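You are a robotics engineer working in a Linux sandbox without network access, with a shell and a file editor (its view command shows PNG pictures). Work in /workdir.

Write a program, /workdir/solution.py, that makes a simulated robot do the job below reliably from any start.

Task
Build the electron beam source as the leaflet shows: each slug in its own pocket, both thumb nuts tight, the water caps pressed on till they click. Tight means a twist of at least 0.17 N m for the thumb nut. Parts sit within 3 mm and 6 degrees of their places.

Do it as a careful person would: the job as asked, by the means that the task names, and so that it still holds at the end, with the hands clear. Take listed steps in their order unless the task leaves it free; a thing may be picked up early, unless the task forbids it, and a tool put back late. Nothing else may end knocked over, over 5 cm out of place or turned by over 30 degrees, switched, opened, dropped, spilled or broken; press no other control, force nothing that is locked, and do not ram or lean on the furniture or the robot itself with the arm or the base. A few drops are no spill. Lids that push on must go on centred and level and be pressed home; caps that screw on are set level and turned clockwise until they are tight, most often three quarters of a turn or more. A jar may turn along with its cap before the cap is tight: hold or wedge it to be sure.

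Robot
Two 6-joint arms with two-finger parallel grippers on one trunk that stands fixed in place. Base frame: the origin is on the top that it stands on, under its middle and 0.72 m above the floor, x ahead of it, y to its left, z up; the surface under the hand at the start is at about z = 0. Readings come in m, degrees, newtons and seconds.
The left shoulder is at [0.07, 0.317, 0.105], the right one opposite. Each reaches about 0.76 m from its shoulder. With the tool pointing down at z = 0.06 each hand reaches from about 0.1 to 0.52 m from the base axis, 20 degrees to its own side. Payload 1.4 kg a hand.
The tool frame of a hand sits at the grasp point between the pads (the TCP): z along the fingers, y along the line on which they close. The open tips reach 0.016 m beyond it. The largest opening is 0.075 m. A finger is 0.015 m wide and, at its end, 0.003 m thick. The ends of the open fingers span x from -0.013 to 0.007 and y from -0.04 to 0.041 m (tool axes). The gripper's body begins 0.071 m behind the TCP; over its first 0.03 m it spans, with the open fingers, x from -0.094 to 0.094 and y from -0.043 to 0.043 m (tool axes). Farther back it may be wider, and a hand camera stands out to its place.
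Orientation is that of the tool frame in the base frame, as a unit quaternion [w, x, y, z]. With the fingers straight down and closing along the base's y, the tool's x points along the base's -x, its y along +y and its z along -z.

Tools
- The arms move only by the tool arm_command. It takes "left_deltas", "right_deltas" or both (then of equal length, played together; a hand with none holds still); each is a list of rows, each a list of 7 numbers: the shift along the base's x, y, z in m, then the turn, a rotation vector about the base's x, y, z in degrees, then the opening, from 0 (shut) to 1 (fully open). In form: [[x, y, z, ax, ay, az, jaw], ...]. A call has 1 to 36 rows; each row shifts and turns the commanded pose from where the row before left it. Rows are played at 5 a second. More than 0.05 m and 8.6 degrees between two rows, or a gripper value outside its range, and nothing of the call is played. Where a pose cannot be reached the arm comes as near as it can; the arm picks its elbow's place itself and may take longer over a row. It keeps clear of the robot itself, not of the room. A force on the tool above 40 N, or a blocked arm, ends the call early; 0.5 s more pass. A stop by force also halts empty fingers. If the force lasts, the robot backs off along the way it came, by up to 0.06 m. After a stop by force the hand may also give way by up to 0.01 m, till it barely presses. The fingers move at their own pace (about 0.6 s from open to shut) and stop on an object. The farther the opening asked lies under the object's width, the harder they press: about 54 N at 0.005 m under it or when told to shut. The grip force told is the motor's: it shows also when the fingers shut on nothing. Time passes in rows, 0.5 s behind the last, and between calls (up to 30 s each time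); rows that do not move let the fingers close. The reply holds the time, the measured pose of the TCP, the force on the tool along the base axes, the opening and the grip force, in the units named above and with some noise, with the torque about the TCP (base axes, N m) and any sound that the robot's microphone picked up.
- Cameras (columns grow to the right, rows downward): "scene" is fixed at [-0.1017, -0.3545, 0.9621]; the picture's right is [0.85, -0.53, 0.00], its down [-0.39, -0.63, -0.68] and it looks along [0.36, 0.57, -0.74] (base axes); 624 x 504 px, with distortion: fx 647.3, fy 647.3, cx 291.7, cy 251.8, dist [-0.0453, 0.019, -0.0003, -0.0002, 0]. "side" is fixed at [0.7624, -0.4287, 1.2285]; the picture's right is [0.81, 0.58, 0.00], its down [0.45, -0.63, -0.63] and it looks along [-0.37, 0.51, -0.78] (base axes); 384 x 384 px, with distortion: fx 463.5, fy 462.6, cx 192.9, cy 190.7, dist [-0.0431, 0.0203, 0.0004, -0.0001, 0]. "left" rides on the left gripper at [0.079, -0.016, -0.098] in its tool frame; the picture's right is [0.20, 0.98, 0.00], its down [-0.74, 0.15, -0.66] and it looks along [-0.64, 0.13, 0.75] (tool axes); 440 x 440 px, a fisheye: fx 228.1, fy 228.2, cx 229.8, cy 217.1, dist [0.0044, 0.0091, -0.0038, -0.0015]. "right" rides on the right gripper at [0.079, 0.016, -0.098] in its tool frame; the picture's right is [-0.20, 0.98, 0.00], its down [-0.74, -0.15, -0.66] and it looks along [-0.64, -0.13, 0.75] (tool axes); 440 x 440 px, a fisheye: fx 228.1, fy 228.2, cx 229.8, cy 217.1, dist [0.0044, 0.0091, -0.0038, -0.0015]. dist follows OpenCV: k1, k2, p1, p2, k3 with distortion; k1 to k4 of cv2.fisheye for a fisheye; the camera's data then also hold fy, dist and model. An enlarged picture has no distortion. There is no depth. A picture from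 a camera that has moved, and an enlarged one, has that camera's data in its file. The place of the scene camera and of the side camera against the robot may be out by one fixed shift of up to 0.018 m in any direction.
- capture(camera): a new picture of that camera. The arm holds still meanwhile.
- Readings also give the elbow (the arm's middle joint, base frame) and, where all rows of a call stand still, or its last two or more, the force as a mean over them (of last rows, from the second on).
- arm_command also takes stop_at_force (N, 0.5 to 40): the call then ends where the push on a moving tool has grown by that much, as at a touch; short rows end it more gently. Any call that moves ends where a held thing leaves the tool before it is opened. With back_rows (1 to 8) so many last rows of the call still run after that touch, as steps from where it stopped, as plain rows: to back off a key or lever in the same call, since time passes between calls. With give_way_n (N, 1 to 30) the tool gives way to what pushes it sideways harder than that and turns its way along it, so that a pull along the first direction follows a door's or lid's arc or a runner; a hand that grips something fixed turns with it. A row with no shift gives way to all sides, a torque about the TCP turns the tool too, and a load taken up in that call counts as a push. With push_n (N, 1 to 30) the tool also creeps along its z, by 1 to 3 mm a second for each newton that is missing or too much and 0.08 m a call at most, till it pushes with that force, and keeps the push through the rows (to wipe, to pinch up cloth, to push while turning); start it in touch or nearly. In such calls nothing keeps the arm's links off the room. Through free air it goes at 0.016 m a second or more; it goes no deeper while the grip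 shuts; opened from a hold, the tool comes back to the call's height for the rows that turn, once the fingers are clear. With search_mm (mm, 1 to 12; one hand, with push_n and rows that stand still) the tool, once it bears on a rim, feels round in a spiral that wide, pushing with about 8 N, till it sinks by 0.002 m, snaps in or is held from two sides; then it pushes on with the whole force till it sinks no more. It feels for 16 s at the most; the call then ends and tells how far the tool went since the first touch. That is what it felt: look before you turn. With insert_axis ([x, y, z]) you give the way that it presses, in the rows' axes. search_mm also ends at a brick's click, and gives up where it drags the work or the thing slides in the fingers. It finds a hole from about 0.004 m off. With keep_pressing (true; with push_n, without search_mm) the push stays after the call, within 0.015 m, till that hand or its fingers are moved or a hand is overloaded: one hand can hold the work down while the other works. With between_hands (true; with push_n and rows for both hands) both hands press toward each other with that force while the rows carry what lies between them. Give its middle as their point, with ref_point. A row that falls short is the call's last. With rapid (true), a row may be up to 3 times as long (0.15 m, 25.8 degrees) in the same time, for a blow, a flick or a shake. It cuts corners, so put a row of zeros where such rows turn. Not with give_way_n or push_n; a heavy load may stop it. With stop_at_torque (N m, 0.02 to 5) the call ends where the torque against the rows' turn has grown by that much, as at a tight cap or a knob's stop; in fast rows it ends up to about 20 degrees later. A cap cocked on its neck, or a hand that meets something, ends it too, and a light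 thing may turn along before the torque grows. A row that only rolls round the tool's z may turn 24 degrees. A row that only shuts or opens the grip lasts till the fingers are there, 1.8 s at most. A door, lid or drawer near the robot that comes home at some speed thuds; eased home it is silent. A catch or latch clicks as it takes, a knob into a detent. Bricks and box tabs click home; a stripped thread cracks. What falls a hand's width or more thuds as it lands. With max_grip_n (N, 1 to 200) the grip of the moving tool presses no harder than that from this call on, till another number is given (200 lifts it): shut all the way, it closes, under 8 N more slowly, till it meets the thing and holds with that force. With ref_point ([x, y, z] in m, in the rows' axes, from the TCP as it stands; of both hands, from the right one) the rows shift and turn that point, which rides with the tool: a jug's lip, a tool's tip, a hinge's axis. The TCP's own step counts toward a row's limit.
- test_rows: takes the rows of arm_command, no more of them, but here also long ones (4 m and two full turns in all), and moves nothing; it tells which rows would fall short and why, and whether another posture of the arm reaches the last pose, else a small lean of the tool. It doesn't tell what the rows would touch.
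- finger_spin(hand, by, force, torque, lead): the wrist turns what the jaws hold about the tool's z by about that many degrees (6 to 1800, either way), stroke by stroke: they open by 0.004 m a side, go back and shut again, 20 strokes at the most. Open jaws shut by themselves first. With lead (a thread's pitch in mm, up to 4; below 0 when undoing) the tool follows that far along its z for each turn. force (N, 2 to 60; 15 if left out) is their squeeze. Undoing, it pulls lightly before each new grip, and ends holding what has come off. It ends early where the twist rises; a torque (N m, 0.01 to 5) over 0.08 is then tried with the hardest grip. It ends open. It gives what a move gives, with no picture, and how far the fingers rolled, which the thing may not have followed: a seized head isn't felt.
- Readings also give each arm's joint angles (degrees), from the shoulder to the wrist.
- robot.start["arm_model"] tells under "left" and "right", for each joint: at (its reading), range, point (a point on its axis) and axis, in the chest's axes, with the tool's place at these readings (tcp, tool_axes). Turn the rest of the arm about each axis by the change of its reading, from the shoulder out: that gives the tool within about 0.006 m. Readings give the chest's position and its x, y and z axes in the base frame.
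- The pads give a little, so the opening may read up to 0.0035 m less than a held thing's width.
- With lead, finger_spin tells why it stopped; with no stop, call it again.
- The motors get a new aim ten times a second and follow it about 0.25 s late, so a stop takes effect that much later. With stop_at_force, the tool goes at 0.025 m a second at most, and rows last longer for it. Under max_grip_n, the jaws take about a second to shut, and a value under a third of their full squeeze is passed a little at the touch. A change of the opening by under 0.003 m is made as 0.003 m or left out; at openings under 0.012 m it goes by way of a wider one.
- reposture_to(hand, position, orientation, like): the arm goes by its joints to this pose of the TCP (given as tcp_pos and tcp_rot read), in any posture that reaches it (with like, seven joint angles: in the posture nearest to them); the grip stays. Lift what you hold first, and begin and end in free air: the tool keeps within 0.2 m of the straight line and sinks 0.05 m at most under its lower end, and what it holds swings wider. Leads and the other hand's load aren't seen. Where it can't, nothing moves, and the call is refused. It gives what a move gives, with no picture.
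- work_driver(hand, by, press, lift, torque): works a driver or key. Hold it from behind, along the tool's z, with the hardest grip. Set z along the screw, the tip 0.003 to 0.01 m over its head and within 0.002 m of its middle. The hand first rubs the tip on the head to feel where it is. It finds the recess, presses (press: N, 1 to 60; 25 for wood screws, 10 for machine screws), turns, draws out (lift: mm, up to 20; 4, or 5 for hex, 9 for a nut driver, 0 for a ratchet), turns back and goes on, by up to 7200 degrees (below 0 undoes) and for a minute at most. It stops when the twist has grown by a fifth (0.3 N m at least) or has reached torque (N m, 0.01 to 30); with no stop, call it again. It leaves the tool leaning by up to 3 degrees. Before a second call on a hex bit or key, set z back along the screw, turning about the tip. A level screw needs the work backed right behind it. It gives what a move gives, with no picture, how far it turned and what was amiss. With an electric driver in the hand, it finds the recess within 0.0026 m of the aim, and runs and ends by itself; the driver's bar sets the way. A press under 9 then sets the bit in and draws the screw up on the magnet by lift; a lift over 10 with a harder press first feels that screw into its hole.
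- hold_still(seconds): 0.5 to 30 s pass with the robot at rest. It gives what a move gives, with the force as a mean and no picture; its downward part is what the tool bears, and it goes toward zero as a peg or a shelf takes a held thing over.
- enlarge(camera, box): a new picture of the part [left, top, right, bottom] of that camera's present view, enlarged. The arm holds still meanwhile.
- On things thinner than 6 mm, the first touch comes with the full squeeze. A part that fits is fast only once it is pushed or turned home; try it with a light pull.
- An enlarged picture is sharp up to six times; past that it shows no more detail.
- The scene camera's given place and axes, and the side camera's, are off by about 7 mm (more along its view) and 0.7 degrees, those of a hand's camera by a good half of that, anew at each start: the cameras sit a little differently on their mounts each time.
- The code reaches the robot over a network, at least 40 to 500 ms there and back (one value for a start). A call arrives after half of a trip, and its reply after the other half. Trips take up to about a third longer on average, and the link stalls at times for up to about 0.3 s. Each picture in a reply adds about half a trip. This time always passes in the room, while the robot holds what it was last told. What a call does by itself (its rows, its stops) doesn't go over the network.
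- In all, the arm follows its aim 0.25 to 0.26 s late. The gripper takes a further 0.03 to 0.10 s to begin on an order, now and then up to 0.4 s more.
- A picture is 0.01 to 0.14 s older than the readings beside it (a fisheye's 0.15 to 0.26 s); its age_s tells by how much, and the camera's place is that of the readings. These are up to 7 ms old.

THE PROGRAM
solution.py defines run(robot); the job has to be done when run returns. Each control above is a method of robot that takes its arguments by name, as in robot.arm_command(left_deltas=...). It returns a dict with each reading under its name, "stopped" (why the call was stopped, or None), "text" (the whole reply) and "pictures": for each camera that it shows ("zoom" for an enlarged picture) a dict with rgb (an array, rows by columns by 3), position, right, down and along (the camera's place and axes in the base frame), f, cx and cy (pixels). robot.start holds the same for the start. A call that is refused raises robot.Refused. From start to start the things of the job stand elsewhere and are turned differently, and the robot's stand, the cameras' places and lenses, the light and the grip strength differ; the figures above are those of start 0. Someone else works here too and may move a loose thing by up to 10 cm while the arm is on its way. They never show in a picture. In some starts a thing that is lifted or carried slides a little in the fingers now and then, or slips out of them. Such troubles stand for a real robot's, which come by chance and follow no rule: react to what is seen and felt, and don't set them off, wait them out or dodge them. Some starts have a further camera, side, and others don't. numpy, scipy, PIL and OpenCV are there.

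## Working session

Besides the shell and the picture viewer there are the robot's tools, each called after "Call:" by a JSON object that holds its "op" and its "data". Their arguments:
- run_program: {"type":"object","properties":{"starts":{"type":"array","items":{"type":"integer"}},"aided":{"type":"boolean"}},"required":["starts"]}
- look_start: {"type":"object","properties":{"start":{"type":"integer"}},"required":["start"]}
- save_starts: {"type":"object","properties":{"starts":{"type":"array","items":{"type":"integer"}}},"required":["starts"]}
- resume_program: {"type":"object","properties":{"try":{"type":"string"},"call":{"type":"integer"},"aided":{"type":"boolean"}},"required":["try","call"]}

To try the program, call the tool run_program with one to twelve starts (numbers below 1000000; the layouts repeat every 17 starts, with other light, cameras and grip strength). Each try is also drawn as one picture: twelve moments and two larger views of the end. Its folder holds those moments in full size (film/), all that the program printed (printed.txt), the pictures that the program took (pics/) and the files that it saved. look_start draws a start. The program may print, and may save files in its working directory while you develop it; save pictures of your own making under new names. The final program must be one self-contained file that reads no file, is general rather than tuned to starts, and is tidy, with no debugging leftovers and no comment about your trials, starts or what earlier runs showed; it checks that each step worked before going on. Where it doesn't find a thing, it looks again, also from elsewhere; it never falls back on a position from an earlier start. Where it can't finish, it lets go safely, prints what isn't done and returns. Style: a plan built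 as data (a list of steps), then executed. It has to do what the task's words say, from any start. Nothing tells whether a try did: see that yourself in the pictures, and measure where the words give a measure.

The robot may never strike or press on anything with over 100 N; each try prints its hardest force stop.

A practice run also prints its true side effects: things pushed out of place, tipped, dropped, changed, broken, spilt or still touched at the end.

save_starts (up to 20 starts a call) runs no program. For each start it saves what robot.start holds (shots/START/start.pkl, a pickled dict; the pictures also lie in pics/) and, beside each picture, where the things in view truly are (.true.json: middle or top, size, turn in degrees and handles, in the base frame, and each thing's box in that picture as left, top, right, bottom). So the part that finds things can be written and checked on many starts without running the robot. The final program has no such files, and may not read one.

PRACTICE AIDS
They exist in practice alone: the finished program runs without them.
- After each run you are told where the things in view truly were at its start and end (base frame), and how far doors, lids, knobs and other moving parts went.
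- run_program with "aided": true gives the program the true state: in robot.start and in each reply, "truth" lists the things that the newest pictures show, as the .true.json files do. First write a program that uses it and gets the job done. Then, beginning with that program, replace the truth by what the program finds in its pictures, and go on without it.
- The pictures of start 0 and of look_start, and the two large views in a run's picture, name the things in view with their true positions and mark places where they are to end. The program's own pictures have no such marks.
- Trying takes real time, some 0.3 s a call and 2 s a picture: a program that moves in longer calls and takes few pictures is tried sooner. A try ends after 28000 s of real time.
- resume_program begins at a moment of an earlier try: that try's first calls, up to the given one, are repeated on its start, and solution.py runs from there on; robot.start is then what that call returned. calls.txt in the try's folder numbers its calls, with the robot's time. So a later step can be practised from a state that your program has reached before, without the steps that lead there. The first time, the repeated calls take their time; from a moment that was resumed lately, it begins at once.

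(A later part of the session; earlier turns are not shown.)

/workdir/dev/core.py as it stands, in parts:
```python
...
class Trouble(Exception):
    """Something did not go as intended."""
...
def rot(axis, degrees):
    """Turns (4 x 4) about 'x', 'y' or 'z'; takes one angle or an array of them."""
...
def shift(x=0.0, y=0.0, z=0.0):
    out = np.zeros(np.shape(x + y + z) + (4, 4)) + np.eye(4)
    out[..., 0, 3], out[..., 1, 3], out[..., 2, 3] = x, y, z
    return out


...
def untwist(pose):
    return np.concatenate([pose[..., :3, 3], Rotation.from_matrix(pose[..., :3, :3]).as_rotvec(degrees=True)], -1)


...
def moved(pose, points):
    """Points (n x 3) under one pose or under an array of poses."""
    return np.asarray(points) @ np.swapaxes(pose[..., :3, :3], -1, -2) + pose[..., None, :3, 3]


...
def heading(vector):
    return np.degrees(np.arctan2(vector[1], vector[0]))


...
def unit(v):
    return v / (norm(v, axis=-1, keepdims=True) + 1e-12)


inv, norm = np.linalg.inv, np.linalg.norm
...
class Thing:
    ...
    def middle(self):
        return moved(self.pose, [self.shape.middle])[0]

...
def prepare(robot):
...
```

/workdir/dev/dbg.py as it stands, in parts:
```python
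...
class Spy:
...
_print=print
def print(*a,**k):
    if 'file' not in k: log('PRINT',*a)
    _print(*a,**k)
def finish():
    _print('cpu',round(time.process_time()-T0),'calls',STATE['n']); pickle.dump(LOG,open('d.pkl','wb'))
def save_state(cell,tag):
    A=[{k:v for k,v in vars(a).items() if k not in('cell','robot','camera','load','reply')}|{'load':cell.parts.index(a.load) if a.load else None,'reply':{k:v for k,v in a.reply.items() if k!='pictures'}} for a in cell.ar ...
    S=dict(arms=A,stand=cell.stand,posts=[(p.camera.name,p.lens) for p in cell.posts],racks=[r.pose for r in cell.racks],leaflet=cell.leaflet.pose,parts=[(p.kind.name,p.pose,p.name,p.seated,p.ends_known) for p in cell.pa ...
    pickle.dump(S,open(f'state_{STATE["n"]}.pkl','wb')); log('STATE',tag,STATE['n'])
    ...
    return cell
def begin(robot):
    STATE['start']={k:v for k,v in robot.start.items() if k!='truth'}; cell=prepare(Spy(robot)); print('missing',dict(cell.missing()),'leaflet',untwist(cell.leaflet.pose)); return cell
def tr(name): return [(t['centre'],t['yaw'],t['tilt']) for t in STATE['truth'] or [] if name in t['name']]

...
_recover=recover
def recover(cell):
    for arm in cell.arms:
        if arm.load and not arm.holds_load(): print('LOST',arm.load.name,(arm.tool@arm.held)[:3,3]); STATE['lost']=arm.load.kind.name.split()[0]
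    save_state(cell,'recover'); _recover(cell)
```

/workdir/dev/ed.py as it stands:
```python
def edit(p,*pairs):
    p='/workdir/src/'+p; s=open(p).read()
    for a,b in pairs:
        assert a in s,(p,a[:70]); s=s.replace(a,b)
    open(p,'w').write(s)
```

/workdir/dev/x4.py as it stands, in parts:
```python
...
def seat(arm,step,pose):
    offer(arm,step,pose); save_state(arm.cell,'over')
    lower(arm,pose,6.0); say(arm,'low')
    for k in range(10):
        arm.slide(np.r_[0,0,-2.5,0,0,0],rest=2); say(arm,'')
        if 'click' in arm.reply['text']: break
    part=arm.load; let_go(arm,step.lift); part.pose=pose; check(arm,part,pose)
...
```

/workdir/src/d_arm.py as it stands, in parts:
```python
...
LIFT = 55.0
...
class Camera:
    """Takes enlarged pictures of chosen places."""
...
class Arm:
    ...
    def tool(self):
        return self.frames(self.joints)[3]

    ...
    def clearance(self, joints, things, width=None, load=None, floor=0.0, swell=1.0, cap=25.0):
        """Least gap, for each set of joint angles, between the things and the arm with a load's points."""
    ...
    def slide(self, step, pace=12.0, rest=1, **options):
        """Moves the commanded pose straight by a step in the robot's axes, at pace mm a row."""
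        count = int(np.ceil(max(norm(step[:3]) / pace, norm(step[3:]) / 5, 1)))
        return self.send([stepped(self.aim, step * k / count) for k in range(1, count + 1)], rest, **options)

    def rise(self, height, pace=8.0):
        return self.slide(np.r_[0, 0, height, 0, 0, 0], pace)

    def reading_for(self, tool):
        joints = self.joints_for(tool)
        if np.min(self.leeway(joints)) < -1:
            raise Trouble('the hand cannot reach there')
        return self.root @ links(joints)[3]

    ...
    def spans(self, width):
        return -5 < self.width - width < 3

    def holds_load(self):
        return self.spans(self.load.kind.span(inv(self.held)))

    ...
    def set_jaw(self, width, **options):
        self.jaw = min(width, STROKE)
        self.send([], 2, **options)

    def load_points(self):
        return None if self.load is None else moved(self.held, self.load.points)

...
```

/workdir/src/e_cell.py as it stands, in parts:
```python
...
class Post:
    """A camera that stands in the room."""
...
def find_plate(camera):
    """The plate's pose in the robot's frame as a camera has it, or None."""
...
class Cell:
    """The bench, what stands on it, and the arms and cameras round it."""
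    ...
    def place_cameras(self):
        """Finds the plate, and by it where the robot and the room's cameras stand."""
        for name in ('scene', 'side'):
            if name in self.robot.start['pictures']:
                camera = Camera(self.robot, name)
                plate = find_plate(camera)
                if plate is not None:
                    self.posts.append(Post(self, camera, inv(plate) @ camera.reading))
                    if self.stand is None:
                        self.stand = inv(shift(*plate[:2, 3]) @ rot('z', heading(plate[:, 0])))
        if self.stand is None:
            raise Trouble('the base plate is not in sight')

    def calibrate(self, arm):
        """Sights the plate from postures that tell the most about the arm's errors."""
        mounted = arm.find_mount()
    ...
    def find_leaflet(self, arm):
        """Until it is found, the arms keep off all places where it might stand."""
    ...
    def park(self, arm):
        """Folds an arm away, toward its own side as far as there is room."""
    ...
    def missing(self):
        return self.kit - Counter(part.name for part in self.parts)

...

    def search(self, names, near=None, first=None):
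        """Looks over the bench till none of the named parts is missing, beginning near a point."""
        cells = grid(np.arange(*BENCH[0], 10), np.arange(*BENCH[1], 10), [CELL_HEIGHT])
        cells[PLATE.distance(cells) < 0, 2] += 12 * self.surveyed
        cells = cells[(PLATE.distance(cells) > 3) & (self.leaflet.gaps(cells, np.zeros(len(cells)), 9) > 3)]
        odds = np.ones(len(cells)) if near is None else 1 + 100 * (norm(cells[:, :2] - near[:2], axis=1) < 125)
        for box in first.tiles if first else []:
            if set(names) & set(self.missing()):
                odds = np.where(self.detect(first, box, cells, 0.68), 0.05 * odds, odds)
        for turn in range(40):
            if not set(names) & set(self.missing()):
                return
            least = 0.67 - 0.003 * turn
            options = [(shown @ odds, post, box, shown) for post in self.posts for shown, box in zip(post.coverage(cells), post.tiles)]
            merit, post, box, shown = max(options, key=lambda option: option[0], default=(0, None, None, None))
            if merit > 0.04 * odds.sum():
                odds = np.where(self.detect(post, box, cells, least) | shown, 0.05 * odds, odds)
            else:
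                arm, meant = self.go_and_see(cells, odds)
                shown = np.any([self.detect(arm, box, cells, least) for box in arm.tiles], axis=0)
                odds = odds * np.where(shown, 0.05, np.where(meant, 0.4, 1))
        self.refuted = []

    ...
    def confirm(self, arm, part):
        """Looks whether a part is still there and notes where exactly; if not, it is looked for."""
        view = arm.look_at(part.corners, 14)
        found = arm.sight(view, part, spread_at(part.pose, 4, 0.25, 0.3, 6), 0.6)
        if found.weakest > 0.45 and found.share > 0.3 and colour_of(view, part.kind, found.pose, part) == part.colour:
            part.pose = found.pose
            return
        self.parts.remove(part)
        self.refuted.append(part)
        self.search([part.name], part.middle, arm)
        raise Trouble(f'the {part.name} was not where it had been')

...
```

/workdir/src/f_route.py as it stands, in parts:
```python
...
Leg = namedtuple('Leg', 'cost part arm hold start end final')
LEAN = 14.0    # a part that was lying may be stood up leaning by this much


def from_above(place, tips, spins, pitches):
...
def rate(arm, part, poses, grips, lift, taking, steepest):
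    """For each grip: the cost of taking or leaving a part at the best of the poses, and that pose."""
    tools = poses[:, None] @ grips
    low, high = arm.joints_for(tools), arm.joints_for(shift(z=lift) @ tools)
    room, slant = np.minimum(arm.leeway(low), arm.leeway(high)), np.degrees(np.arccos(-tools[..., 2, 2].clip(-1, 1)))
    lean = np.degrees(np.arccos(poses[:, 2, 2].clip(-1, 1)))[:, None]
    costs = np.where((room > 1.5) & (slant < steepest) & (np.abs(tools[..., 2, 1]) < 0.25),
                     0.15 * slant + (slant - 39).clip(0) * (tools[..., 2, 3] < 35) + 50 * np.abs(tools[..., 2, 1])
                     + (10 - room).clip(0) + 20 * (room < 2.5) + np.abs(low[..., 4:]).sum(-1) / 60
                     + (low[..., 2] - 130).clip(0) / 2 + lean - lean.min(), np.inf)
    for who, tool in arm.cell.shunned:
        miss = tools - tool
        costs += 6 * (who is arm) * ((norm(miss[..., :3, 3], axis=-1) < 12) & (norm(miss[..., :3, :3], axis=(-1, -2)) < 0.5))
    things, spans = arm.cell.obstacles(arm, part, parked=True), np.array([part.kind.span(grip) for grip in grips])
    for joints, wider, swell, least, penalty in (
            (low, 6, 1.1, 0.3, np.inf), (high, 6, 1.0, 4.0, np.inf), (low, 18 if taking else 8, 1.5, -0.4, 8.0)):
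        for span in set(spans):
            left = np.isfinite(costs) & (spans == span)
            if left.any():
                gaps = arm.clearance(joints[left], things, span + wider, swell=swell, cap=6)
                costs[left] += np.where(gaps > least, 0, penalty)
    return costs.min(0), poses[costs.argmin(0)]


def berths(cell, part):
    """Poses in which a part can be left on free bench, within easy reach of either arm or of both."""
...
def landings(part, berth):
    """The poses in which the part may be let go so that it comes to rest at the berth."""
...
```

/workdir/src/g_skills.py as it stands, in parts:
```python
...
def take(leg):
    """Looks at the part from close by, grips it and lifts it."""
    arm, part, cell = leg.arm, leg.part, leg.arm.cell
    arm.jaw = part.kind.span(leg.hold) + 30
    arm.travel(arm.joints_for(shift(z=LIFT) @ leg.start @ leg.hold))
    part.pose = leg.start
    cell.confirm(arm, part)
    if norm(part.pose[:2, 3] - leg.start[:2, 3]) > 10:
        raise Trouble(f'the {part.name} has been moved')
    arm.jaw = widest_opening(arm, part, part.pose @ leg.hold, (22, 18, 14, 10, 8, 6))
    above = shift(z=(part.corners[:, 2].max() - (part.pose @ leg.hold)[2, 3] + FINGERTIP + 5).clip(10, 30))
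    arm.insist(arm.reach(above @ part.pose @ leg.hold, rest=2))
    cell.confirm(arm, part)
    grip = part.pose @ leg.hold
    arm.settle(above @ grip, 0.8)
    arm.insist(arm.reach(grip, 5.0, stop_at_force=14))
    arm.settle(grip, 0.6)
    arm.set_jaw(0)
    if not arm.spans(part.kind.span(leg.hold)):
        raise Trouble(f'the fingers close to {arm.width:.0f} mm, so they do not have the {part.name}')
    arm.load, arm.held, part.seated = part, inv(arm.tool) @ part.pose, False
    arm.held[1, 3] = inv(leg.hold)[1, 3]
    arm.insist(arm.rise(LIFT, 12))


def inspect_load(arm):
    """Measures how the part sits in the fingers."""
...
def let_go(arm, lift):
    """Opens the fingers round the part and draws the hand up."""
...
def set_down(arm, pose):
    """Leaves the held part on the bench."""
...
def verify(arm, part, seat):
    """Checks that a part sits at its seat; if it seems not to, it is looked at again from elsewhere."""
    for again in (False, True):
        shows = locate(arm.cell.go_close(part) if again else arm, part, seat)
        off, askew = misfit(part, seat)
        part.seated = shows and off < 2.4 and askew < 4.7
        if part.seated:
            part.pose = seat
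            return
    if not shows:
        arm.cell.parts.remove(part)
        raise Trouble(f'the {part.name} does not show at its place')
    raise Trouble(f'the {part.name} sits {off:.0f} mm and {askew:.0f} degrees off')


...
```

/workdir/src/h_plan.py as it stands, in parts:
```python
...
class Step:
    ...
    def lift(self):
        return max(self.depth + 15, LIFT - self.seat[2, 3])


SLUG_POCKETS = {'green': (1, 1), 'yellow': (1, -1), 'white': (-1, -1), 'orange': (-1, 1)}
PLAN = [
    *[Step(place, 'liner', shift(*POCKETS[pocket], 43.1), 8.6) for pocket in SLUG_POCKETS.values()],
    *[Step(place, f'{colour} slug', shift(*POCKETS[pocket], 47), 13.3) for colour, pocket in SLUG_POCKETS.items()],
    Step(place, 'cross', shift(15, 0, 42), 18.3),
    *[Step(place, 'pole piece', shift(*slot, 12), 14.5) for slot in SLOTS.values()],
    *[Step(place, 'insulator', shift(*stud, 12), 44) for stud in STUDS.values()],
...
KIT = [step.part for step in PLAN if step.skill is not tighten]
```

```bash
cd /workdir; cp -r src src_bak2; cd dev; cat ed.py; python - <<'E'
from ed import edit
edit('f_route.py',
("""    for joints, wider, swell, least, penalty in (
            (low, 6, 1.1, 0.3, np.inf), (high, 6, 1.0, 4.0, np.inf), (low, 18 if taking else 8, 1.5, -0.4, 8.0)):
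        for span in set(spans):
            left = np.isfinite(costs) & (spans == span)
            if left.any():
                gaps = arm.clearance(joints[left], things, span + wider, swell=swell, cap=6)
                costs[left] += np.where(gaps > least, 0, penalty)
    return costs.min(0), poses[costs.argmin(0)]
""","""    for joints, wider, swell, least, penalty, growth in (
            (low, 6, 1.1, 0.3, 40, 12), (high, 6, 1.0, 4.0, 20, 6), (low, 18 if taking else 8, 1.5, -0.4, 8, 0)):
        for span in set(spans):
            left = (costs < HOPELESS) & (spans == span)
            if left.any():
                short = least - arm.clearance(joints[left], things, span + wider, swell=swell, cap=6)
                costs[left] += (short > 0) * (penalty + growth * short ** 2)
    return np.where(costs < HOPELESS, costs, np.inf).min(0), poses[costs.argmin(0)]
"""),
("LEAN = 14.0    # a part that was lying may be stood up leaning by this much\n",
 "LEAN = 14.0         # a part that was lying may be stood up leaning by this much\nHOPELESS = 240.0    # a grip that costs more is not tried\n"))
edit('e_cell.py',
("""        for name in ('scene', 'side'):
            if name in self.robot.start['pictures']:
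                camera = Camera(self.robot, name)
                plate = find_plate(camera)
                if plate is not None:
                    self.posts.append(Post(self, camera, inv(plate) @ camera.reading))
                    if self.stand is None:
                        self.stand = inv(shift(*plate[:2, 3]) @ rot('z', heading(plate[:, 0])))
        if self.stand is None:
            raise Trouble('the base plate is not in sight')
""","""        for name in ('scene', 'side'):
            if name in self.robot.start['pictures']:
                camera = Camera(self.robot, name)
                plate = find_plate(camera)
                if plate is not None:
                    self.posts.append(Post(self, camera, inv(plate) @ camera.reading))
                    if self.stand is None:
                        self.stand = inv(shift(*plate[:2, 3]) @ rot('z', heading(plate[:, 0])))
        if self.stand is None:
            for arm in self.arms:
                arm.draw_in()
            raise Trouble('the base plate is not in sight')
"""),
("""    def search(self, names, near=None, first=None):
        \"\"\"Looks over the bench till none of the named parts is missing, beginning near a point.\"\"\"
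""","""    def lose(self, part):
        \"\"\"Notes that a part is not where it was thought to be.\"\"\"
        self.parts.remove(part)
        self.refuted.append(part)

    def search(self, names, first=None):
        \"\"\"Looks over the bench till none of the named parts is missing, beginning where they were lost.\"\"\"
"""),
("""        odds = np.ones(len(cells)) if near is None else 1 + 100 * (norm(cells[:, :2] - near[:2], axis=1) < 125)
""","""        odds = np.ones(len(cells))
        for part in [part for part in self.refuted if part.name in names][-1:]:
            odds += 100 * (norm(cells[:, :2] - part.middle[:2], axis=1) < 125)
"""),
("""        self.parts.remove(part)
        self.refuted.append(part)
        self.search([part.name], part.middle, arm)
""","""        self.lose(part)
        self.search([part.name], arm)
"""))
edit('d_arm.py',
("""    def reading_for(self, tool):
""","""    def draw_in(self):
        \"\"\"Moves the hand a little toward a place over its own foot, where it hides less of the bench.\"\"\"
        out = self.reading[:2, 3] - self.root[:2, 3]
        up = np.clip(160 - self.reading[2, 3], 0, 30)
        self.slide(np.r_[-unit(out) * np.clip(norm(out) - 160, 0, 70), up, 0, 0, 0], stop_at_force=14)

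    def reading_for(self, tool):
"""))
edit('g_skills.py',
("""    if not arm.spans(part.kind.span(leg.hold)):
        raise Trouble(f'the fingers close to {arm.width:.0f} mm, so they do not have the {part.name}')
""","""    if not arm.spans(part.kind.span(leg.hold)):
        if arm.width < 3:
            cell.lose(part)
        raise Trouble(f'the fingers close to {arm.width:.0f} mm, so they do not have the {part.name}')
"""),
("""        arm.cell.parts.remove(part)
        raise Trouble(f'the {part.name} does not show at its place')
""","""        arm.cell.lose(part)
        raise Trouble(f'the {part.name} does not show at its place')
"""))
E
cat > ../src/i_run.py <<'E'


# ---------------------------------------------------------------------------------- carrying it out

def survey(cell):
    """Finds the plate, the arms' errors, the leaflet and the parts."""
    if cell.stand is None:
        cell.place_cameras()
    for arm in cell.arms:
        if arm.parking is None:
            cell.calibrate(arm)
            cell.find_leaflet(arm)
            cell.park(arm)
    cell.search(cell.kit)
    cell.surveyed = True


def get_clear(arm):
    """Gets a hand up and clear after a trouble; tells which part it has lost, if any."""
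    lost = arm.load if arm.load and not arm.holds_load() else None
    if lost:
        lost.pose, arm.load = arm.tool @ arm.held, None
        arm.cell.lose(lost)
    if not arm.load and arm.width < 60:
        arm.set_jaw(arm.width + 8)
    if arm.tool[2, 3] < 105:
        arm.aim = arm.reading
        arm.rise(110 - arm.tool[2, 3])
    return lost


def recover(cell):
    """Finds out after a trouble what the hands still hold, and where what they lost has gone."""
    for arm in cell.arms if cell.stand is not None else []:
        lost = get_clear(arm)
        if lost:
            cell.search([lost.name], arm)
        elif arm.load:
            inspect_load(arm)


def persist(cell, action, *arguments, tries=10):
    """Tries an action till it works, each time from where things then are; tells whether it did."""
    for again in range(tries):
        cell.attempt = None
        try:
            if again:
                recover(cell)
            action(cell, *arguments)
            return True
        except (Trouble, ValueError, cell.robot.Refused) as trouble:
            print(f'Trouble: {trouble}')
            cell.shunned += [cell.attempt] if cell.attempt else []
    return False


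def wind_up(cell, arm):
    """Leaves on the bench what a hand still holds, and folds the arm away."""
    get_clear(arm)
    if arm.load:
        grip = inv(arm.held)[None]
        options = [rate(arm, arm.load, landings(arm.load, berth), grip, LIFT, False, 50) for berth in berths(cell, arm.load)]
        set_down(arm, min(options, key=lambda option: option[0][0])[1][0])
    cell.park(arm)


def release(cell, arm):
    """Lowers a held part straight down till it bears, and lets go of it."""
    if arm.load:
        arm.slide(np.r_[0, 0, -moved(arm.tool, arm.load_points())[:, 2].min() - 3, 0, 0, 0], 4.0, stop_at_force=10)
        let_go(arm, LIFT)


def run(robot):
    cell, to_do = Cell(robot, KIT), list(PLAN)
    if persist(cell, survey, tries=4):
        while to_do and persist(cell, to_do[0].skill, to_do[0]):
            print(f'Done: {to_do.pop(0)}')
    for arm in cell.arms if cell.stand is not None else []:
        if not persist(cell, wind_up, arm, tries=3):
            persist(cell, release, arm, tries=2)
    for step in to_do:
        print(f'Not done: {step}')
E
python - <<'E'
from ed import edit
edit('h_plan.py',
("""        return max(self.depth + 15, LIFT - self.seat[2, 3])
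""","""        return max(self.depth + 15, LIFT - self.seat[2, 3])

    def __str__(self):
        x, y = self.seat[:2, 3]
        return f'{self.skill.__name__.replace("_", " ")} the {self.part} at x {x:.0f}, y {y:.0f} mm on the plate'
"""))
E
python - <<'E'
s=open('dbg.py').read()
s=s.replace("""def begin(robot):
    STATE['start']={k:v for k,v in robot.start.items() if k!='truth'}; cell=prepare(Spy(robot)); print('missing',dict(cell.missing()),'leaflet',untwist(cell.leaflet.pose)); return cell
""","""def begin(robot):
    STATE['start']={k:v for k,v in robot.start.items() if k!='truth'}; cell=Cell(Spy(robot),KIT); persist(cell,survey,tries=4); print('missing',dict(cell.missing()),'leaflet',untwist(cell.leaflet.pose)); return cell
""")
s=s.replace("save_state(cell,'recover'); _recover(cell)","cell.surveyed and save_state(cell,'recover'); _recover(cell)")
s=s.replace("    _print(*a,**k)\ndef finish","    if not str(a[0]).startswith('Done'): _print(*a,**k)\ndef finish")
s+="""
def proceed(cell,k0):
    try:
        for k in range(k0,len(PLAN)):
            save_state(cell,k)
            if not persist(cell,PLAN[k].skill,PLAN[k]): print('gave up at',k,PLAN[k]); break
        else: print('all done')
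        for arm in cell.arms:
            if not persist(cell,wind_up,arm,tries=3): persist(cell,release,arm,tries=2)
    finally: finish()
"""
open('dbg.py','w').write(s)
open('x7.py','w').write("def run(robot): proceed(begin(robot),0)\n")
E
python mk.py dbg.py x7.py; cat x8.py; python t4.py 14 15 2
```

```text
def edit(p,*pairs):
    p='/workdir/src/'+p; s=open(p).read()
    for a,b in pairs:
        assert a in s,(p,a[:70]); s=s.replace(a,b)
    open(p,'w').write(s)
def run(robot):
    try:
        cell=load_state(robot,'/workdir/runs/020_start0/state_604.pkl'); cell.shunned=[]
        for k in range(14,len(PLAN)): save_state(cell,k); carry_out(cell,PLAN[k])
        for arm in cell.arms: cell.park(arm)
        print('all done')
    except Trouble as e: print('gave up',e)
    finally: finish()
14 21 lin:l0(16) lin:l0(16) lin:l10(18) lin:FAIL[array([575., 561.])] slu:l20(21) slu:l0(16) slu:l38(42)>l0 slu:l20(21) cro:l0(17) pie:l10(19) pie:l20(40)>l0 ins:l20(23) ins:l38(48)>l0 emi:l38(121)>l0 nut:l0(15) nut:l0(16) cap:l90(49)>l58 cap:l58(32)
15 16 lin:l0(17) lin:l10(19) lin:l0(17) lin:l10(19) slu:l10(18) slu:l10(29) slu:l10(18) slu:l0(17) cro:l10(18) pie:r30(26) pie:r10(40)>r10 ins:r10(18) ins:r0(22) emi:r0(16) nut:r0(16) nut:r38(89)>r0 cap:l58(41) cap:r79(53)>r58
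2 15 lin:l20(21) lin:r20(21) lin:l20(22) lin:l10(21) slu:l20(21) slu:l30(26) slu:l20(21) slu:r0(18) cro:l20(22) pie:r10(20) pie:r10(36)>r0 ins:r0(16) ins:r30(169) emi:r0(24) nut:r0(15) nut:r0(15) cap:l90(47)>l58 cap:r58(37)
```

Call:
{"op": "run_program", "data": {"starts": [14,15,13,16,20,21,23,28,17]}}

```text
start 14: the program ran to its end; ended at 828 s after 493 calls; force stops 0; side effects: none; picture: runs/027_start14/film.png
truly, at the start (base frame, m): crucible liner middle [0.575, 0.561, 0.009], turned 6.0 degrees; copper slug middle [0.331, 0.72, 0.012], turned 158.0 degrees; crucible liner middle [0.399, 0.598, 0.009], turned 153.0 degrees; alumina slug middle [0.562, 0.626, 0.012], turned 161.0 degrees; crucible liner middle [0.203, 0.677, 0.009], turned -175.0 degrees; nitride slug middle [0.276, 0.621, 0.012], turned 151.0 degrees; crucible liner middle [0.196, 0.433, 0.009], turned 126.0 degrees; chromia slug middle [0.377, 0.685, 0.012], turned -46.0 degrees; divider cross middle [0.374, 0.477, 0.026], turned 22.0 degrees; pole piece middle [0.455, 0.145, 0.038], turned -90.0 degrees; pole piece middle [0.455, 0.075, 0.038], turned 90.0 degrees; ceramic insulator middle [0.128, 0.182, 0.009], turned 148.0 degrees; ceramic insulator middle [0.582, 0.027, 0.009], turned -163.0 degrees; emitter block middle [0.097, 0.061, 0.007], turned -109.0 degrees; thumb nut middle [0.327, 0.009, 0.007], turned -129.0 degrees; thumb nut middle [0.311, 0.169, 0.007], turned -103.0 degrees
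truly, at the end (base frame, m): crucible liner middle [0.334, 0.35, 0.052], turned 82.0 degrees; copper slug middle [0.335, 0.35, 0.059], turned 117.0 degrees; crucible liner middle [0.335, 0.3, 0.052], turned 4.0 degrees; alumina slug middle [0.335, 0.3, 0.059], turned 144.0 degrees; crucible liner middle [0.386, 0.35, 0.052], turned 73.0 degrees; nitride slug middle [0.385, 0.299, 0.059], turned 98.0 degrees; crucible liner middle [0.385, 0.299, 0.051], turned 90.0 degrees; chromia slug middle [0.385, 0.349, 0.059], turned -80.0 degrees; divider cross middle [0.36, 0.324, 0.068], turned 0.0 degrees; pole piece middle [0.36, 0.41, 0.045], turned -90.0 degrees; pole piece middle [0.36, 0.24, 0.045], turned -90.0 degrees; ceramic insulator middle [0.252, 0.351, 0.021], turned -87.0 degrees; ceramic insulator middle [0.582, 0.027, 0.009], turned -163.0 degrees; emitter block middle [0.097, 0.061, 0.007], turned -109.0 degrees; thumb nut middle [0.327, 0.009, 0.007], turned -129.0 degrees; thumb nut middle [0.311, 0.169, 0.007], turned -103.0 degrees
missing {} leaflet [193.  -49.5   0.    0.    0.    0.8]
Trouble: no way is found to bring the insulator to its place
Trouble: no way is found to bring the insulator to its place
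Trouble: no way is found to bring the insulator to its place
Trouble: no way is found to bring the insulator to its place
Trouble: no way is found to bring the insulator to its place
Trouble: no way is found to bring the insulator to its place
Trouble: no way is found to bring the insulator to its place
Trouble: no way is found to bring the insulator to its place
Trouble: no way is found to bring the insulator to its place
Trouble: no way is found to bring the insulator to its place
gave up at 12 place the insulator at x -93, y -26 mm on the plate
cpu 64 calls 493

start 15: the program ran to its end; ended at 1815 s after 1169 calls; force stops 0; side effects: none; picture: runs/027_start15/film.png
truly, at the start (base frame, m): crucible liner middle [0.509, 0.411, 0.009], turned 78.0 degrees; copper slug middle [0.058, 0.099, 0.012], turned 33.0 degrees; crucible liner middle [0.176, -0.05, 0.009], turned -87.0 degrees; alumina slug middle [0.381, 0.344, 0.012], turned -77.0 degrees; crucible liner middle [0.277, 0.341, 0.009], turned 109.0 degrees; nitride slug middle [0.133, 0.403, 0.012], turned -151.0 degrees; crucible liner middle [0.487, 0.114, 0.009], turned -107.0 degrees; chromia slug middle [0.439, 0.334, 0.012], turned 110.0 degrees; divider cross middle [0.352, 0.176, 0.026], turned -55.0 degrees; pole piece middle [0.455, -0.155, 0.038], turned -90.0 degrees; pole piece middle [0.455, -0.225, 0.038], turned 90.0 degrees; ceramic insulator middle [0.506, -0.298, 0.009], turned 122.0 degrees; ceramic insulator middle [0.183, -0.225, 0.009], turned -136.0 degrees; emitter block middle [0.372, -0.363, 0.007], turned 177.0 degrees; thumb nut middle [0.349, -0.3, 0.007], turned -64.0 degrees; thumb nut middle [0.142, -0.308, 0.007], turned -13.0 degrees
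truly, at the end (base frame, m): crucible liner middle [0.334, 0.05, 0.052], turned 17.0 degrees; copper slug middle [0.335, 0.05, 0.059], turned -77.0 degrees; crucible liner middle [0.384, 0.05, 0.052], turned -50.0 degrees; alumina slug middle [0.335, -0.001, 0.059], turned -102.0 degrees; crucible liner middle [0.384, 0.0, 0.052], turned 51.0 degrees; nitride slug middle [0.385, -0.001, 0.059], turned -65.0 degrees; crucible liner middle [0.334, 0.0, 0.052], turned -110.0 degrees; chromia slug middle [0.383, 0.05, 0.059], turned 71.0 degrees; divider cross middle [0.361, 0.024, 0.068], turned -90.0 degrees; pole piece middle [0.36, 0.11, 0.045], turned -90.0 degrees; pole piece middle [0.36, -0.06, 0.045], turned -90.0 degrees; ceramic insulator middle [0.252, 0.051, 0.021], turned -170.0 degrees; ceramic insulator middle [0.252, -0.001, 0.021], turned -11.0 degrees; emitter block middle [0.251, 0.024, 0.037], turned -90.0 degrees; thumb nut middle [0.252, 0.051, 0.051], turned -102.0 degrees; thumb nut middle [0.252, -0.001, 0.051], turned -122.0 degrees
missing {} leaflet [195.3 103.2   0.    0.    0.   -3.2]
Trouble: the liner sits 1 mm and 5 degrees off
Trouble: the right arm was stopped: stopped in row 10 (right hand): the arm was blocked (arm near the robot's body); the commanded pose is now the measured one
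Trouble: the red cap does not click
Trouble: the red cap was not where it had been
Trouble: the red cap was not where it had been
Trouble: the red cap stops 10 mm short
Trouble: the red cap stops 10 mm short
Trouble: the red cap stops 9 mm short
Trouble: the red cap stops 10 mm short
Trouble: the red cap stops 10 mm short
Trouble: the red cap stops 10 mm short
Trouble: the red cap stops 11 mm short
gave up at 19 press on the red cap at x 100, y -35 mm on the plate
cpu 86 calls 1169

start 13: the program ran to its end; ended at 1322 s after 924 calls; force stops 0; side effects: none; picture: runs/027_start13/film.png
truly, at the start (base frame, m): crucible liner middle [0.132, -0.22, 0.009], turned -68.0 degrees; copper slug middle [0.141, 0.222, 0.012], turned 171.0 degrees; crucible liner middle [0.306, 0.291, 0.009], turned -124.0 degrees; alumina slug middle [0.124, 0.07, 0.012], turned -77.0 degrees; crucible liner middle [0.258, 0.083, 0.009], turned -154.0 degrees; nitride slug middle [0.094, 0.146, 0.012], turned 88.0 degrees; crucible liner middle [0.46, 0.207, 0.009], turned 161.0 degrees; chromia slug middle [0.237, 0.217, 0.012], turned 20.0 degrees; divider cross middle [0.405, 0.075, 0.026], turned -119.0 degrees; pole piece middle [0.405, -0.255, 0.038], turned -90.0 degrees; pole piece middle [0.405, -0.325, 0.038], turned 90.0 degrees; ceramic insulator middle [0.506, -0.373, 0.009], turned -39.0 degrees; ceramic insulator middle [0.333, -0.244, 0.009], turned -175.0 degrees; emitter block middle [0.29, -0.403, 0.007], turned 163.0 degrees; thumb nut middle [0.228, -0.217, 0.007], turned 100.0 degrees; thumb nut middle [0.441, -0.19, 0.007], turned -134.0 degrees
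truly, at the end (base frame, m): crucible liner middle [0.284, -0.049, 0.052], turned 78.0 degrees; copper slug middle [0.285, -0.051, 0.059], turned -146.0 degrees; crucible liner middle [0.335, -0.05, 0.052], turned 71.0 degrees; alumina slug middle [0.284, -0.1, 0.059], turned 86.0 degrees; crucible liner middle [0.334, -0.1, 0.052], turned 176.0 degrees; nitride slug middle [0.334, -0.1, 0.059], turned 23.0 degrees; crucible liner middle [0.286, -0.099, 0.052], turned 116.0 degrees; chromia slug middle [0.335, -0.05, 0.059], turned -124.0 degrees; divider cross middle [0.309, -0.075, 0.068], turned -180.0 degrees; pole piece middle [0.31, 0.01, 0.045], turned -90.0 degrees; pole piece middle [0.31, -0.16, 0.045], turned -90.0 degrees; ceramic insulator middle [0.201, -0.101, 0.021], turned 24.0 degrees; ceramic insulator middle [0.202, -0.049, 0.021], turned -72.0 degrees; emitter block middle [0.201, -0.076, 0.037], turned -90.0 degrees; thumb nut middle [0.202, -0.049, 0.051], turned -150.0 degrees; thumb nut middle [0.202, -0.101, 0.051], turned -1.0 degrees
missing {} leaflet [236.5  -9.    0.    0.    0.    2.9]
Trouble: the right hand is held up by something
Trouble: the right hand is held up by something
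Trouble: the nut was not where it had been
all done
cpu 54 calls 924

start 16: the program ran to its end; ended at 1695 s after 1091 calls; force stops 0; side effects: none; picture: runs/027_start16/film.png
truly, at the start (base frame, m): crucible liner middle [0.202, -0.073, 0.009], turned -67.0 degrees; copper slug middle [0.49, 0.38, 0.012], turned -113.0 degrees; crucible liner middle [0.241, 0.344, 0.009], turned 103.0 degrees; alumina slug middle [0.29, 0.288, 0.012], turned -123.0 degrees; crucible liner middle [0.139, 0.102, 0.009], turned 4.0 degrees; nitride slug middle [0.438, 0.262, 0.012], turned 74.0 degrees; crucible liner middle [0.148, 0.181, 0.009], turned 43.0 degrees; chromia slug middle [0.169, 0.369, 0.012], turned 49.0 degrees; divider cross middle [0.488, 0.156, 0.026], turned 65.0 degrees; pole piece middle [0.455, -0.155, 0.038], turned -90.0 degrees; pole piece middle [0.455, -0.225, 0.038], turned 90.0 degrees; ceramic insulator middle [0.355, -0.187, 0.009], turned 64.0 degrees; ceramic insulator middle [0.581, -0.274, 0.009], turned 72.0 degrees; emitter block middle [0.281, -0.203, 0.007], turned -132.0 degrees; thumb nut middle [0.479, -0.346, 0.007], turned 17.0 degrees; thumb nut middle [0.207, -0.234, 0.007], turned -118.0 degrees
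truly, at the end (base frame, m): crucible liner middle [0.385, 0.0, 0.051], turned -67.0 degrees; copper slug middle [0.334, 0.052, 0.059], turned -175.0 degrees; crucible liner middle [0.335, 0.001, 0.052], turned 138.0 degrees; alumina slug middle [0.334, 0.0, 0.059], turned -58.0 degrees; crucible liner middle [0.385, 0.051, 0.052], turned 123.0 degrees; nitride slug middle [0.385, 0.001, 0.059], turned 26.0 degrees; crucible liner middle [0.334, 0.051, 0.052], turned 42.0 degrees; chromia slug middle [0.384, 0.051, 0.059], turned -179.0 degrees; divider cross middle [0.359, 0.026, 0.068], turned 0.0 degrees; pole piece middle [0.36, 0.11, 0.045], turned -90.0 degrees; pole piece middle [0.36, -0.06, 0.045], turned -90.0 degrees; ceramic insulator middle [0.252, 0.051, 0.021], turned -165.0 degrees; ceramic insulator middle [0.252, -0.001, 0.021], turned 136.0 degrees; emitter block middle [0.252, 0.024, 0.037], turned -90.0 degrees; thumb nut middle [0.252, 0.051, 0.051], turned -96.0 degrees; thumb nut middle [0.252, -0.001, 0.051], turned 5.0 degrees
missing {} leaflet [227.6  -0.1   0.    0.    0.    0.1]
Trouble: the blue cap does not click
Trouble: the red cap does not click
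Trouble: the red cap was not where it had been
Trouble: the red cap stops 10 mm short
Trouble: the red cap stops 10 mm short
Trouble: the red cap stops 11 mm short
Trouble: the red cap stops 10 mm short
Trouble: the red cap stops 11 mm short
Trouble: the red cap stops 10 mm short
Trouble: the red cap stops 11 mm short
Trouble: the red cap stops 10 mm short
gave up at 19 press on the red cap at x 100, y -35 mm on the plate
cpu 50 calls 1091

start 20: the program ran to its end; ended at 438 s after 242 calls; force stops 0; side effects: none; picture: runs/027_start20/film.png
truly, at the start (base frame, m): crucible liner middle [0.325, 0.111, 0.009], turned -2.0 degrees; copper slug middle [0.332, 0.258, 0.012], turned 68.0 degrees; crucible liner middle [0.169, 0.184, 0.009], turned 61.0 degrees; alumina slug middle [0.546, 0.176, 0.012], turned 9.0 degrees; crucible liner middle [0.154, 0.0, 0.009], turned -148.0 degrees; nitride slug middle [0.618, 0.186, 0.012], turned -17.0 degrees; crucible liner middle [0.437, 0.262, 0.009], turned -120.0 degrees; chromia slug middle [0.249, 0.073, 0.012], turned -127.0 degrees; divider cross middle [0.445, 0.135, 0.026], turned -82.0 degrees; pole piece middle [0.455, -0.255, 0.038], turned -90.0 degrees; pole piece middle [0.455, -0.325, 0.038], turned 90.0 degrees; ceramic insulator middle [0.413, -0.2, 0.009], turned -101.0 degrees; ceramic insulator middle [0.466, 0.045, 0.009], turned -126.0 degrees; emitter block middle [0.241, -0.339, 0.007], turned 116.0 degrees; thumb nut middle [0.267, -0.474, 0.007], turned 168.0 degrees; thumb nut middle [0.338, -0.325, 0.007], turned -40.0 degrees
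truly, at the end (base frame, m): crucible liner middle [0.386, -0.099, 0.052], turned -31.0 degrees; copper slug middle [0.332, 0.258, 0.012], turned 68.0 degrees; crucible liner middle [0.335, -0.051, 0.052], turned -64.0 degrees; alumina slug middle [0.546, 0.176, 0.012], turned 9.0 degrees; crucible liner middle [0.385, -0.05, 0.051], turned 88.0 degrees; nitride slug middle [0.618, 0.186, 0.012], turned -17.0 degrees; crucible liner middle [0.335, -0.099, 0.052], turned -175.0 degrees; chromia slug middle [0.386, -0.05, 0.059], turned -163.0 degrees; divider cross middle [0.445, 0.135, 0.026], turned -82.0 degrees; pole piece middle [0.455, -0.255, 0.038], turned -90.0 degrees; pole piece middle [0.455, -0.325, 0.038], turned 90.0 degrees; ceramic insulator middle [0.413, -0.2, 0.009], turned -101.0 degrees; ceramic insulator middle [0.466, 0.045, 0.009], turned -126.0 degrees; emitter block middle [0.241, -0.339, 0.007], turned 116.0 degrees; thumb nut middle [0.267, -0.474, 0.007], turned 168.0 degrees; thumb nut middle [0.338, -0.325, 0.007], turned -40.0 degrees
missing {} leaflet [184.1  10.8   0.    0.    0.   -2.4]
Trouble: no way is found to bring the yellow slug to its place
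Trouble: no way is found to bring the yellow slug to its place
Trouble: no way is found to bring the yellow slug to its place
Trouble: no way is found to bring the yellow slug to its place
Trouble: no way is found to bring the yellow slug to its place
Trouble: no way is found to bring the yellow slug to its place
Trouble: no way is found to bring the yellow slug to its place
Trouble: no way is found to bring the yellow slug to its place
Trouble: no way is found to bring the yellow slug to its place
Trouble: no way is found to bring the yellow slug to its place
gave up at 5 place the yellow slug at x 40, y -25 mm on the plate
cpu 48 calls 242

start 21: the program ran to its end; ended at 1600 s after 883 calls; force stops 0; side effects: none; picture: runs/027_start21/film.png
truly, at the start (base frame, m): crucible liner middle [0.201, 0.467, 0.009], turned -22.0 degrees; copper slug middle [0.233, 0.528, 0.012], turned -2.0 degrees; crucible liner middle [0.255, 0.395, 0.009], turned 132.0 degrees; alumina slug middle [0.512, 0.626, 0.012], turned -23.0 degrees; crucible liner middle [0.482, 0.245, 0.009], turned -45.0 degrees; nitride slug middle [0.184, 0.257, 0.012], turned 107.0 degrees; crucible liner middle [0.118, 0.539, 0.009], turned 147.0 degrees; chromia slug middle [0.392, 0.633, 0.012], turned -115.0 degrees; divider cross middle [0.378, 0.495, 0.026], turned -120.0 degrees; pole piece middle [0.455, 0.045, 0.038], turned -90.0 degrees; pole piece middle [0.455, -0.025, 0.038], turned 90.0 degrees; ceramic insulator middle [0.172, 0.202, 0.009], turned -177.0 degrees; ceramic insulator middle [0.246, 0.104, 0.009], turned -41.0 degrees; emitter block middle [0.241, -0.051, 0.007], turned 0.0 degrees; thumb nut middle [0.305, -0.122, 0.007], turned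 69.0 degrees; thumb nut middle [0.16, 0.098, 0.007], turned -168.0 degrees
truly, at the end (base frame, m): crucible liner middle [0.384, 0.2, 0.052], turned -78.0 degrees; copper slug middle [0.335, 0.251, 0.059], turned -67.0 degrees; crucible liner middle [0.335, 0.2, 0.052], turned 98.0 degrees; alumina slug middle [0.335, 0.199, 0.059], turned 138.0 degrees; crucible liner middle [0.334, 0.25, 0.052], turned -57.0 degrees; nitride slug middle [0.383, 0.2, 0.059], turned 78.0 degrees; crucible liner middle [0.385, 0.25, 0.052], turned 64.0 degrees; chromia slug middle [0.386, 0.25, 0.059], turned -131.0 degrees; divider cross middle [0.36, 0.226, 0.068], turned -180.0 degrees; pole piece middle [0.36, 0.31, 0.045], turned -90.0 degrees; pole piece middle [0.36, 0.14, 0.045], turned -90.0 degrees; ceramic insulator middle [0.252, 0.251, 0.021], turned -59.0 degrees; emitter block middle [0.251, 0.225, 0.037], turned -90.0 degrees; thumb nut middle [0.252, 0.199, 0.051], turned -138.0 degrees; thumb nut middle [0.252, 0.251, 0.051], turned -133.0 degrees; water cap middle [0.445, 0.26, 0.051], turned 92.0 degrees
missing {} leaflet [221.4 -26.2   0.    0.    0.   -3.7]
Trouble: the left arm was stopped: stopped in row 6 (left hand): the held thing left the tool; the commanded pose is now the measured one
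LOST nut [ -37.6 -346.5   53.6]
Trouble: the hand cannot reach there
Trouble: no way is found to bring the red cap to its place
Trouble: no way is found to bring the red cap to its place
Trouble: no way is found to bring the red cap to its place
Trouble: no way is found to bring the red cap to its place
Trouble: no way is found to bring the red cap to its place
Trouble: no way is found to bring the red cap to its place
Trouble: no way is found to bring the red cap to its place
Trouble: no way is found to bring the red cap to its place
Trouble: no way is found to bring the red cap to its place
Trouble: no way is found to bring the red cap to its place
gave up at 19 press on the red cap at x 100, y -35 mm on the plate
cpu 132 calls 883

start 23: the program ran to its end; ended at 2285 s after 1063 calls; force stops 0; side effects: none; picture: runs/027_start23/film.png
truly, at the start (base frame, m): crucible liner middle [0.064, 0.094, 0.009], turned 28.0 degrees; copper slug middle [0.351, 0.115, 0.012], turned 36.0 degrees; crucible liner middle [0.195, 0.257, 0.009], turned 2.0 degrees; alumina slug middle [0.22, 0.351, 0.012], turned 81.0 degrees; crucible liner middle [0.457, 0.016, 0.009], turned 98.0 degrees; nitride slug middle [0.347, 0.182, 0.012], turned 131.0 degrees; crucible liner middle [0.265, 0.102, 0.009], turned -74.0 degrees; chromia slug middle [0.284, 0.207, 0.012], turned -51.0 degrees; divider cross middle [0.475, 0.275, 0.026], turned 135.0 degrees; pole piece middle [0.405, -0.205, 0.038], turned -90.0 degrees; pole piece middle [0.405, -0.275, 0.038], turned 90.0 degrees; ceramic insulator middle [0.203, 0.126, 0.009], turned 90.0 degrees; ceramic insulator middle [0.502, -0.275, 0.009], turned 133.0 degrees; emitter block middle [0.257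, -0.375, 0.007], turned -102.0 degrees; thumb nut middle [0.393, -0.351, 0.007], turned 142.0 degrees; thumb nut middle [0.14, -0.233, 0.007], turned 132.0 degrees
truly, at the end (base frame, m): crucible liner middle [0.335, -0.051, 0.052], turned -49.0 degrees; copper slug middle [0.285, 0.001, 0.059], turned -58.0 degrees; crucible liner middle [0.285, 0.001, 0.052], turned -87.0 degrees; alumina slug middle [0.284, -0.049, 0.059], turned 108.0 degrees; crucible liner middle [0.285, -0.05, 0.052], turned 72.0 degrees; nitride slug middle [0.335, -0.05, 0.059], turned 90.0 degrees; crucible liner middle [0.334, 0.0, 0.051], turned -2.0 degrees; chromia slug middle [0.334, 0.001, 0.059], turned 40.0 degrees; divider cross middle [0.31, -0.026, 0.068], turned 90.0 degrees; pole piece middle [0.31, 0.06, 0.045], turned -90.0 degrees; pole piece middle [0.405, -0.275, 0.038], turned 90.0 degrees; ceramic insulator middle [0.203, 0.126, 0.009], turned 90.0 degrees; ceramic insulator middle [0.502, -0.275, 0.009], turned 133.0 degrees; emitter block middle [0.257, -0.375, 0.007], turned -102.0 degrees; thumb nut middle [0.393, -0.351, 0.007], turned 142.0 degrees; thumb nut middle [0.14, -0.233, 0.007], turned 132.0 degrees
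missing {} leaflet [233.    0.3   0.    0.    0.   -0.4]
Trouble: the liner was not where it had been
Trouble: the pole piece was not where it had been
Trouble: the pole piece was not where it had been
Trouble: the pole piece was not where it had been
Trouble: the pole piece was not where it had been
Trouble: the pole piece was not where it had been
Trouble: the pole piece was not where it had been
Trouble: the pole piece was not where it had been
Trouble: the pole piece has been moved
Trouble: the pole piece was not where it had been
Trouble: the pole piece was not where it had been
gave up at 10 place the pole piece at x 15, y -85 mm on the plate
cpu 486 calls 1063

start 28: the program ran to its end; ended at 494 s after 292 calls; force stops 0; side effects: none; picture: runs/027_start28/film.png
truly, at the start (base frame, m): crucible liner middle [0.284, 0.281, 0.009], turned -154.0 degrees; copper slug middle [0.382, 0.052, 0.012], turned -124.0 degrees; crucible liner middle [0.268, 0.207, 0.009], turned -80.0 degrees; alumina slug middle [0.087, -0.053, 0.012], turned 33.0 degrees; crucible liner middle [0.259, 0.061, 0.009], turned 66.0 degrees; nitride slug middle [-0.025, 0.266, 0.012], turned -168.0 degrees; crucible liner middle [0.105, 0.009, 0.009], turned -178.0 degrees; chromia slug middle [0.389, 0.282, 0.012], turned -170.0 degrees; divider cross middle [0.368, 0.162, 0.026], turned 101.0 degrees; pole piece middle [0.355, -0.255, 0.038], turned -90.0 degrees; pole piece middle [0.355, -0.325, 0.038], turned 90.0 degrees; ceramic insulator middle [0.118, -0.4, 0.009], turned -134.0 degrees; ceramic insulator middle [0.411, -0.097, 0.009], turned 85.0 degrees; emitter block middle [0.053, -0.15, 0.007], turned -104.0 degrees; thumb nut middle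 [0.312, -0.392, 0.007], turned 47.0 degrees; thumb nut middle [0.182, -0.192, 0.007], turned -174.0 degrees
truly, at the end (base frame, m): crucible liner middle [0.235, -0.099, 0.052], turned 149.0 degrees; copper slug middle [0.382, 0.052, 0.012], turned -124.0 degrees; crucible liner middle [0.286, -0.1, 0.052], turned 125.0 degrees; alumina slug middle [0.087, -0.053, 0.012], turned 33.0 degrees; crucible liner middle [0.285, -0.05, 0.052], turned 149.0 degrees; nitride slug middle [-0.025, 0.266, 0.012], turned -168.0 degrees; crucible liner middle [0.235, -0.049, 0.052], turned 2.0 degrees; chromia slug middle [0.285, -0.05, 0.059], turned 145.0 degrees; divider cross middle [0.368, 0.162, 0.026], turned 101.0 degrees; pole piece middle [0.355, -0.255, 0.038], turned -90.0 degrees; pole piece middle [0.355, -0.325, 0.038], turned 90.0 degrees; ceramic insulator middle [0.118, -0.4, 0.009], turned -134.0 degrees; ceramic insulator middle [0.411, -0.097, 0.009], turned 85.0 degrees; emitter block middle [0.053, -0.15, 0.007], turned -104.0 degrees; thumb nut middle [0.312, -0.392, 0.007], turned 47.0 degrees; thumb nut middle [0.182, -0.192, 0.007], turned -174.0 degrees
missing {} leaflet [215.9  27.1   0.    0.    0.    4. ]
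Trouble: no way is found to bring the yellow slug to its place
Trouble: no way is found to bring the yellow slug to its place
Trouble: no way is found to bring the yellow slug to its place
Trouble: no way is found to bring the yellow slug to its place
Trouble: no way is found to bring the yellow slug to its place
Trouble: no way is found to bring the yellow slug to its place
Trouble: no way is found to bring the yellow slug to its place
Trouble: no way is found to bring the yellow slug to its place
Trouble: no way is found to bring the yellow slug to its place
Trouble: no way is found to bring the yellow slug to its place
gave up at 5 place the yellow slug at x 40, y -25 mm on the plate
cpu 55 calls 292

start 17: the program ran to its end; ended at 4364 s after 1832 calls; force stops 0; side effects: none; picture: runs/027_start17/film.png
truly, at the start (base frame, m): crucible liner middle [0.452, 0.61, 0.009], turned -100.0 degrees; copper slug middle [0.315, 0.649, 0.012], turned -141.0 degrees; crucible liner middle [0.199, 0.286, 0.009], turned 119.0 degrees; alumina slug middle [0.203, 0.439, 0.012], turned -143.0 degrees; crucible liner middle [0.066, 0.688, 0.009], turned 26.0 degrees; nitride slug middle [0.385, 0.663, 0.012], turned 68.0 degrees; crucible liner middle [0.318, 0.732, 0.009], turned -101.0 degrees; chromia slug middle [0.343, 0.458, 0.012], turned -47.0 degrees; divider cross middle [0.309, 0.556, 0.026], turned 11.0 degrees; pole piece middle [0.455, 0.145, 0.038], turned -90.0 degrees; pole piece middle [0.455, 0.075, 0.038], turned 90.0 degrees; ceramic insulator middle [0.305, -0.021, 0.009], turned -143.0 degrees; ceramic insulator middle [0.389, -0.108, 0.009], turned 91.0 degrees; emitter block middle [0.485, 0.235, 0.007], turned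 -86.0 degrees; thumb nut middle [0.507, -0.015, 0.007], turned 11.0 degrees; thumb nut middle [0.317, 0.106, 0.007], turned -125.0 degrees
truly, at the end (base frame, m): crucible liner middle [0.334, 0.3, 0.052], turned -146.0 degrees; copper slug middle [0.334, 0.35, 0.059], turned 74.0 degrees; crucible liner middle [0.334, 0.349, 0.052], turned 104.0 degrees; alumina slug middle [0.335, 0.3, 0.059], turned 169.0 degrees; crucible liner middle [0.384, 0.35, 0.052], turned -81.0 degrees; nitride slug middle [0.385, 0.3, 0.059], turned 12.0 degrees; crucible liner middle [0.384, 0.3, 0.052], turned -159.0 degrees; chromia slug middle [0.385, 0.349, 0.059], turned -66.0 degrees; divider cross middle [0.359, 0.325, 0.068], turned -90.0 degrees; pole piece middle [0.36, 0.41, 0.045], turned -90.0 degrees; pole piece middle [0.36, 0.24, 0.045], turned -90.0 degrees; ceramic insulator middle [0.252, 0.351, 0.021], turned -52.0 degrees; ceramic insulator middle [0.252, 0.299, 0.021], turned -69.0 degrees; emitter block middle [0.252, 0.324, 0.037], turned 90.0 degrees; thumb nut middle [0.362, -0.007, 0.013], turned -147.0 degrees; thumb nut middle [0.252, 0.351, 0.051], turned -61.0 degrees
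missing {} leaflet [205.9  93.8   0.    0.    0.    3.4]
Trouble: the right arm was stopped: stopped in row 12 (right hand): the held thing left the tool; the commanded pose is now the measured one
LOST nut [ -38.4 -236.    55.8]
Trouble: no nut is found
Trouble: no nut is found
Trouble: no nut is found
Trouble: no nut is found
Trouble: no nut is found
Trouble: no nut is found
Trouble: no nut is found
Trouble: no nut is found
Trouble: no nut is found
gave up at 16 place the nut at x -93, y -26 mm on the plate
cpu 293 calls 1832
```

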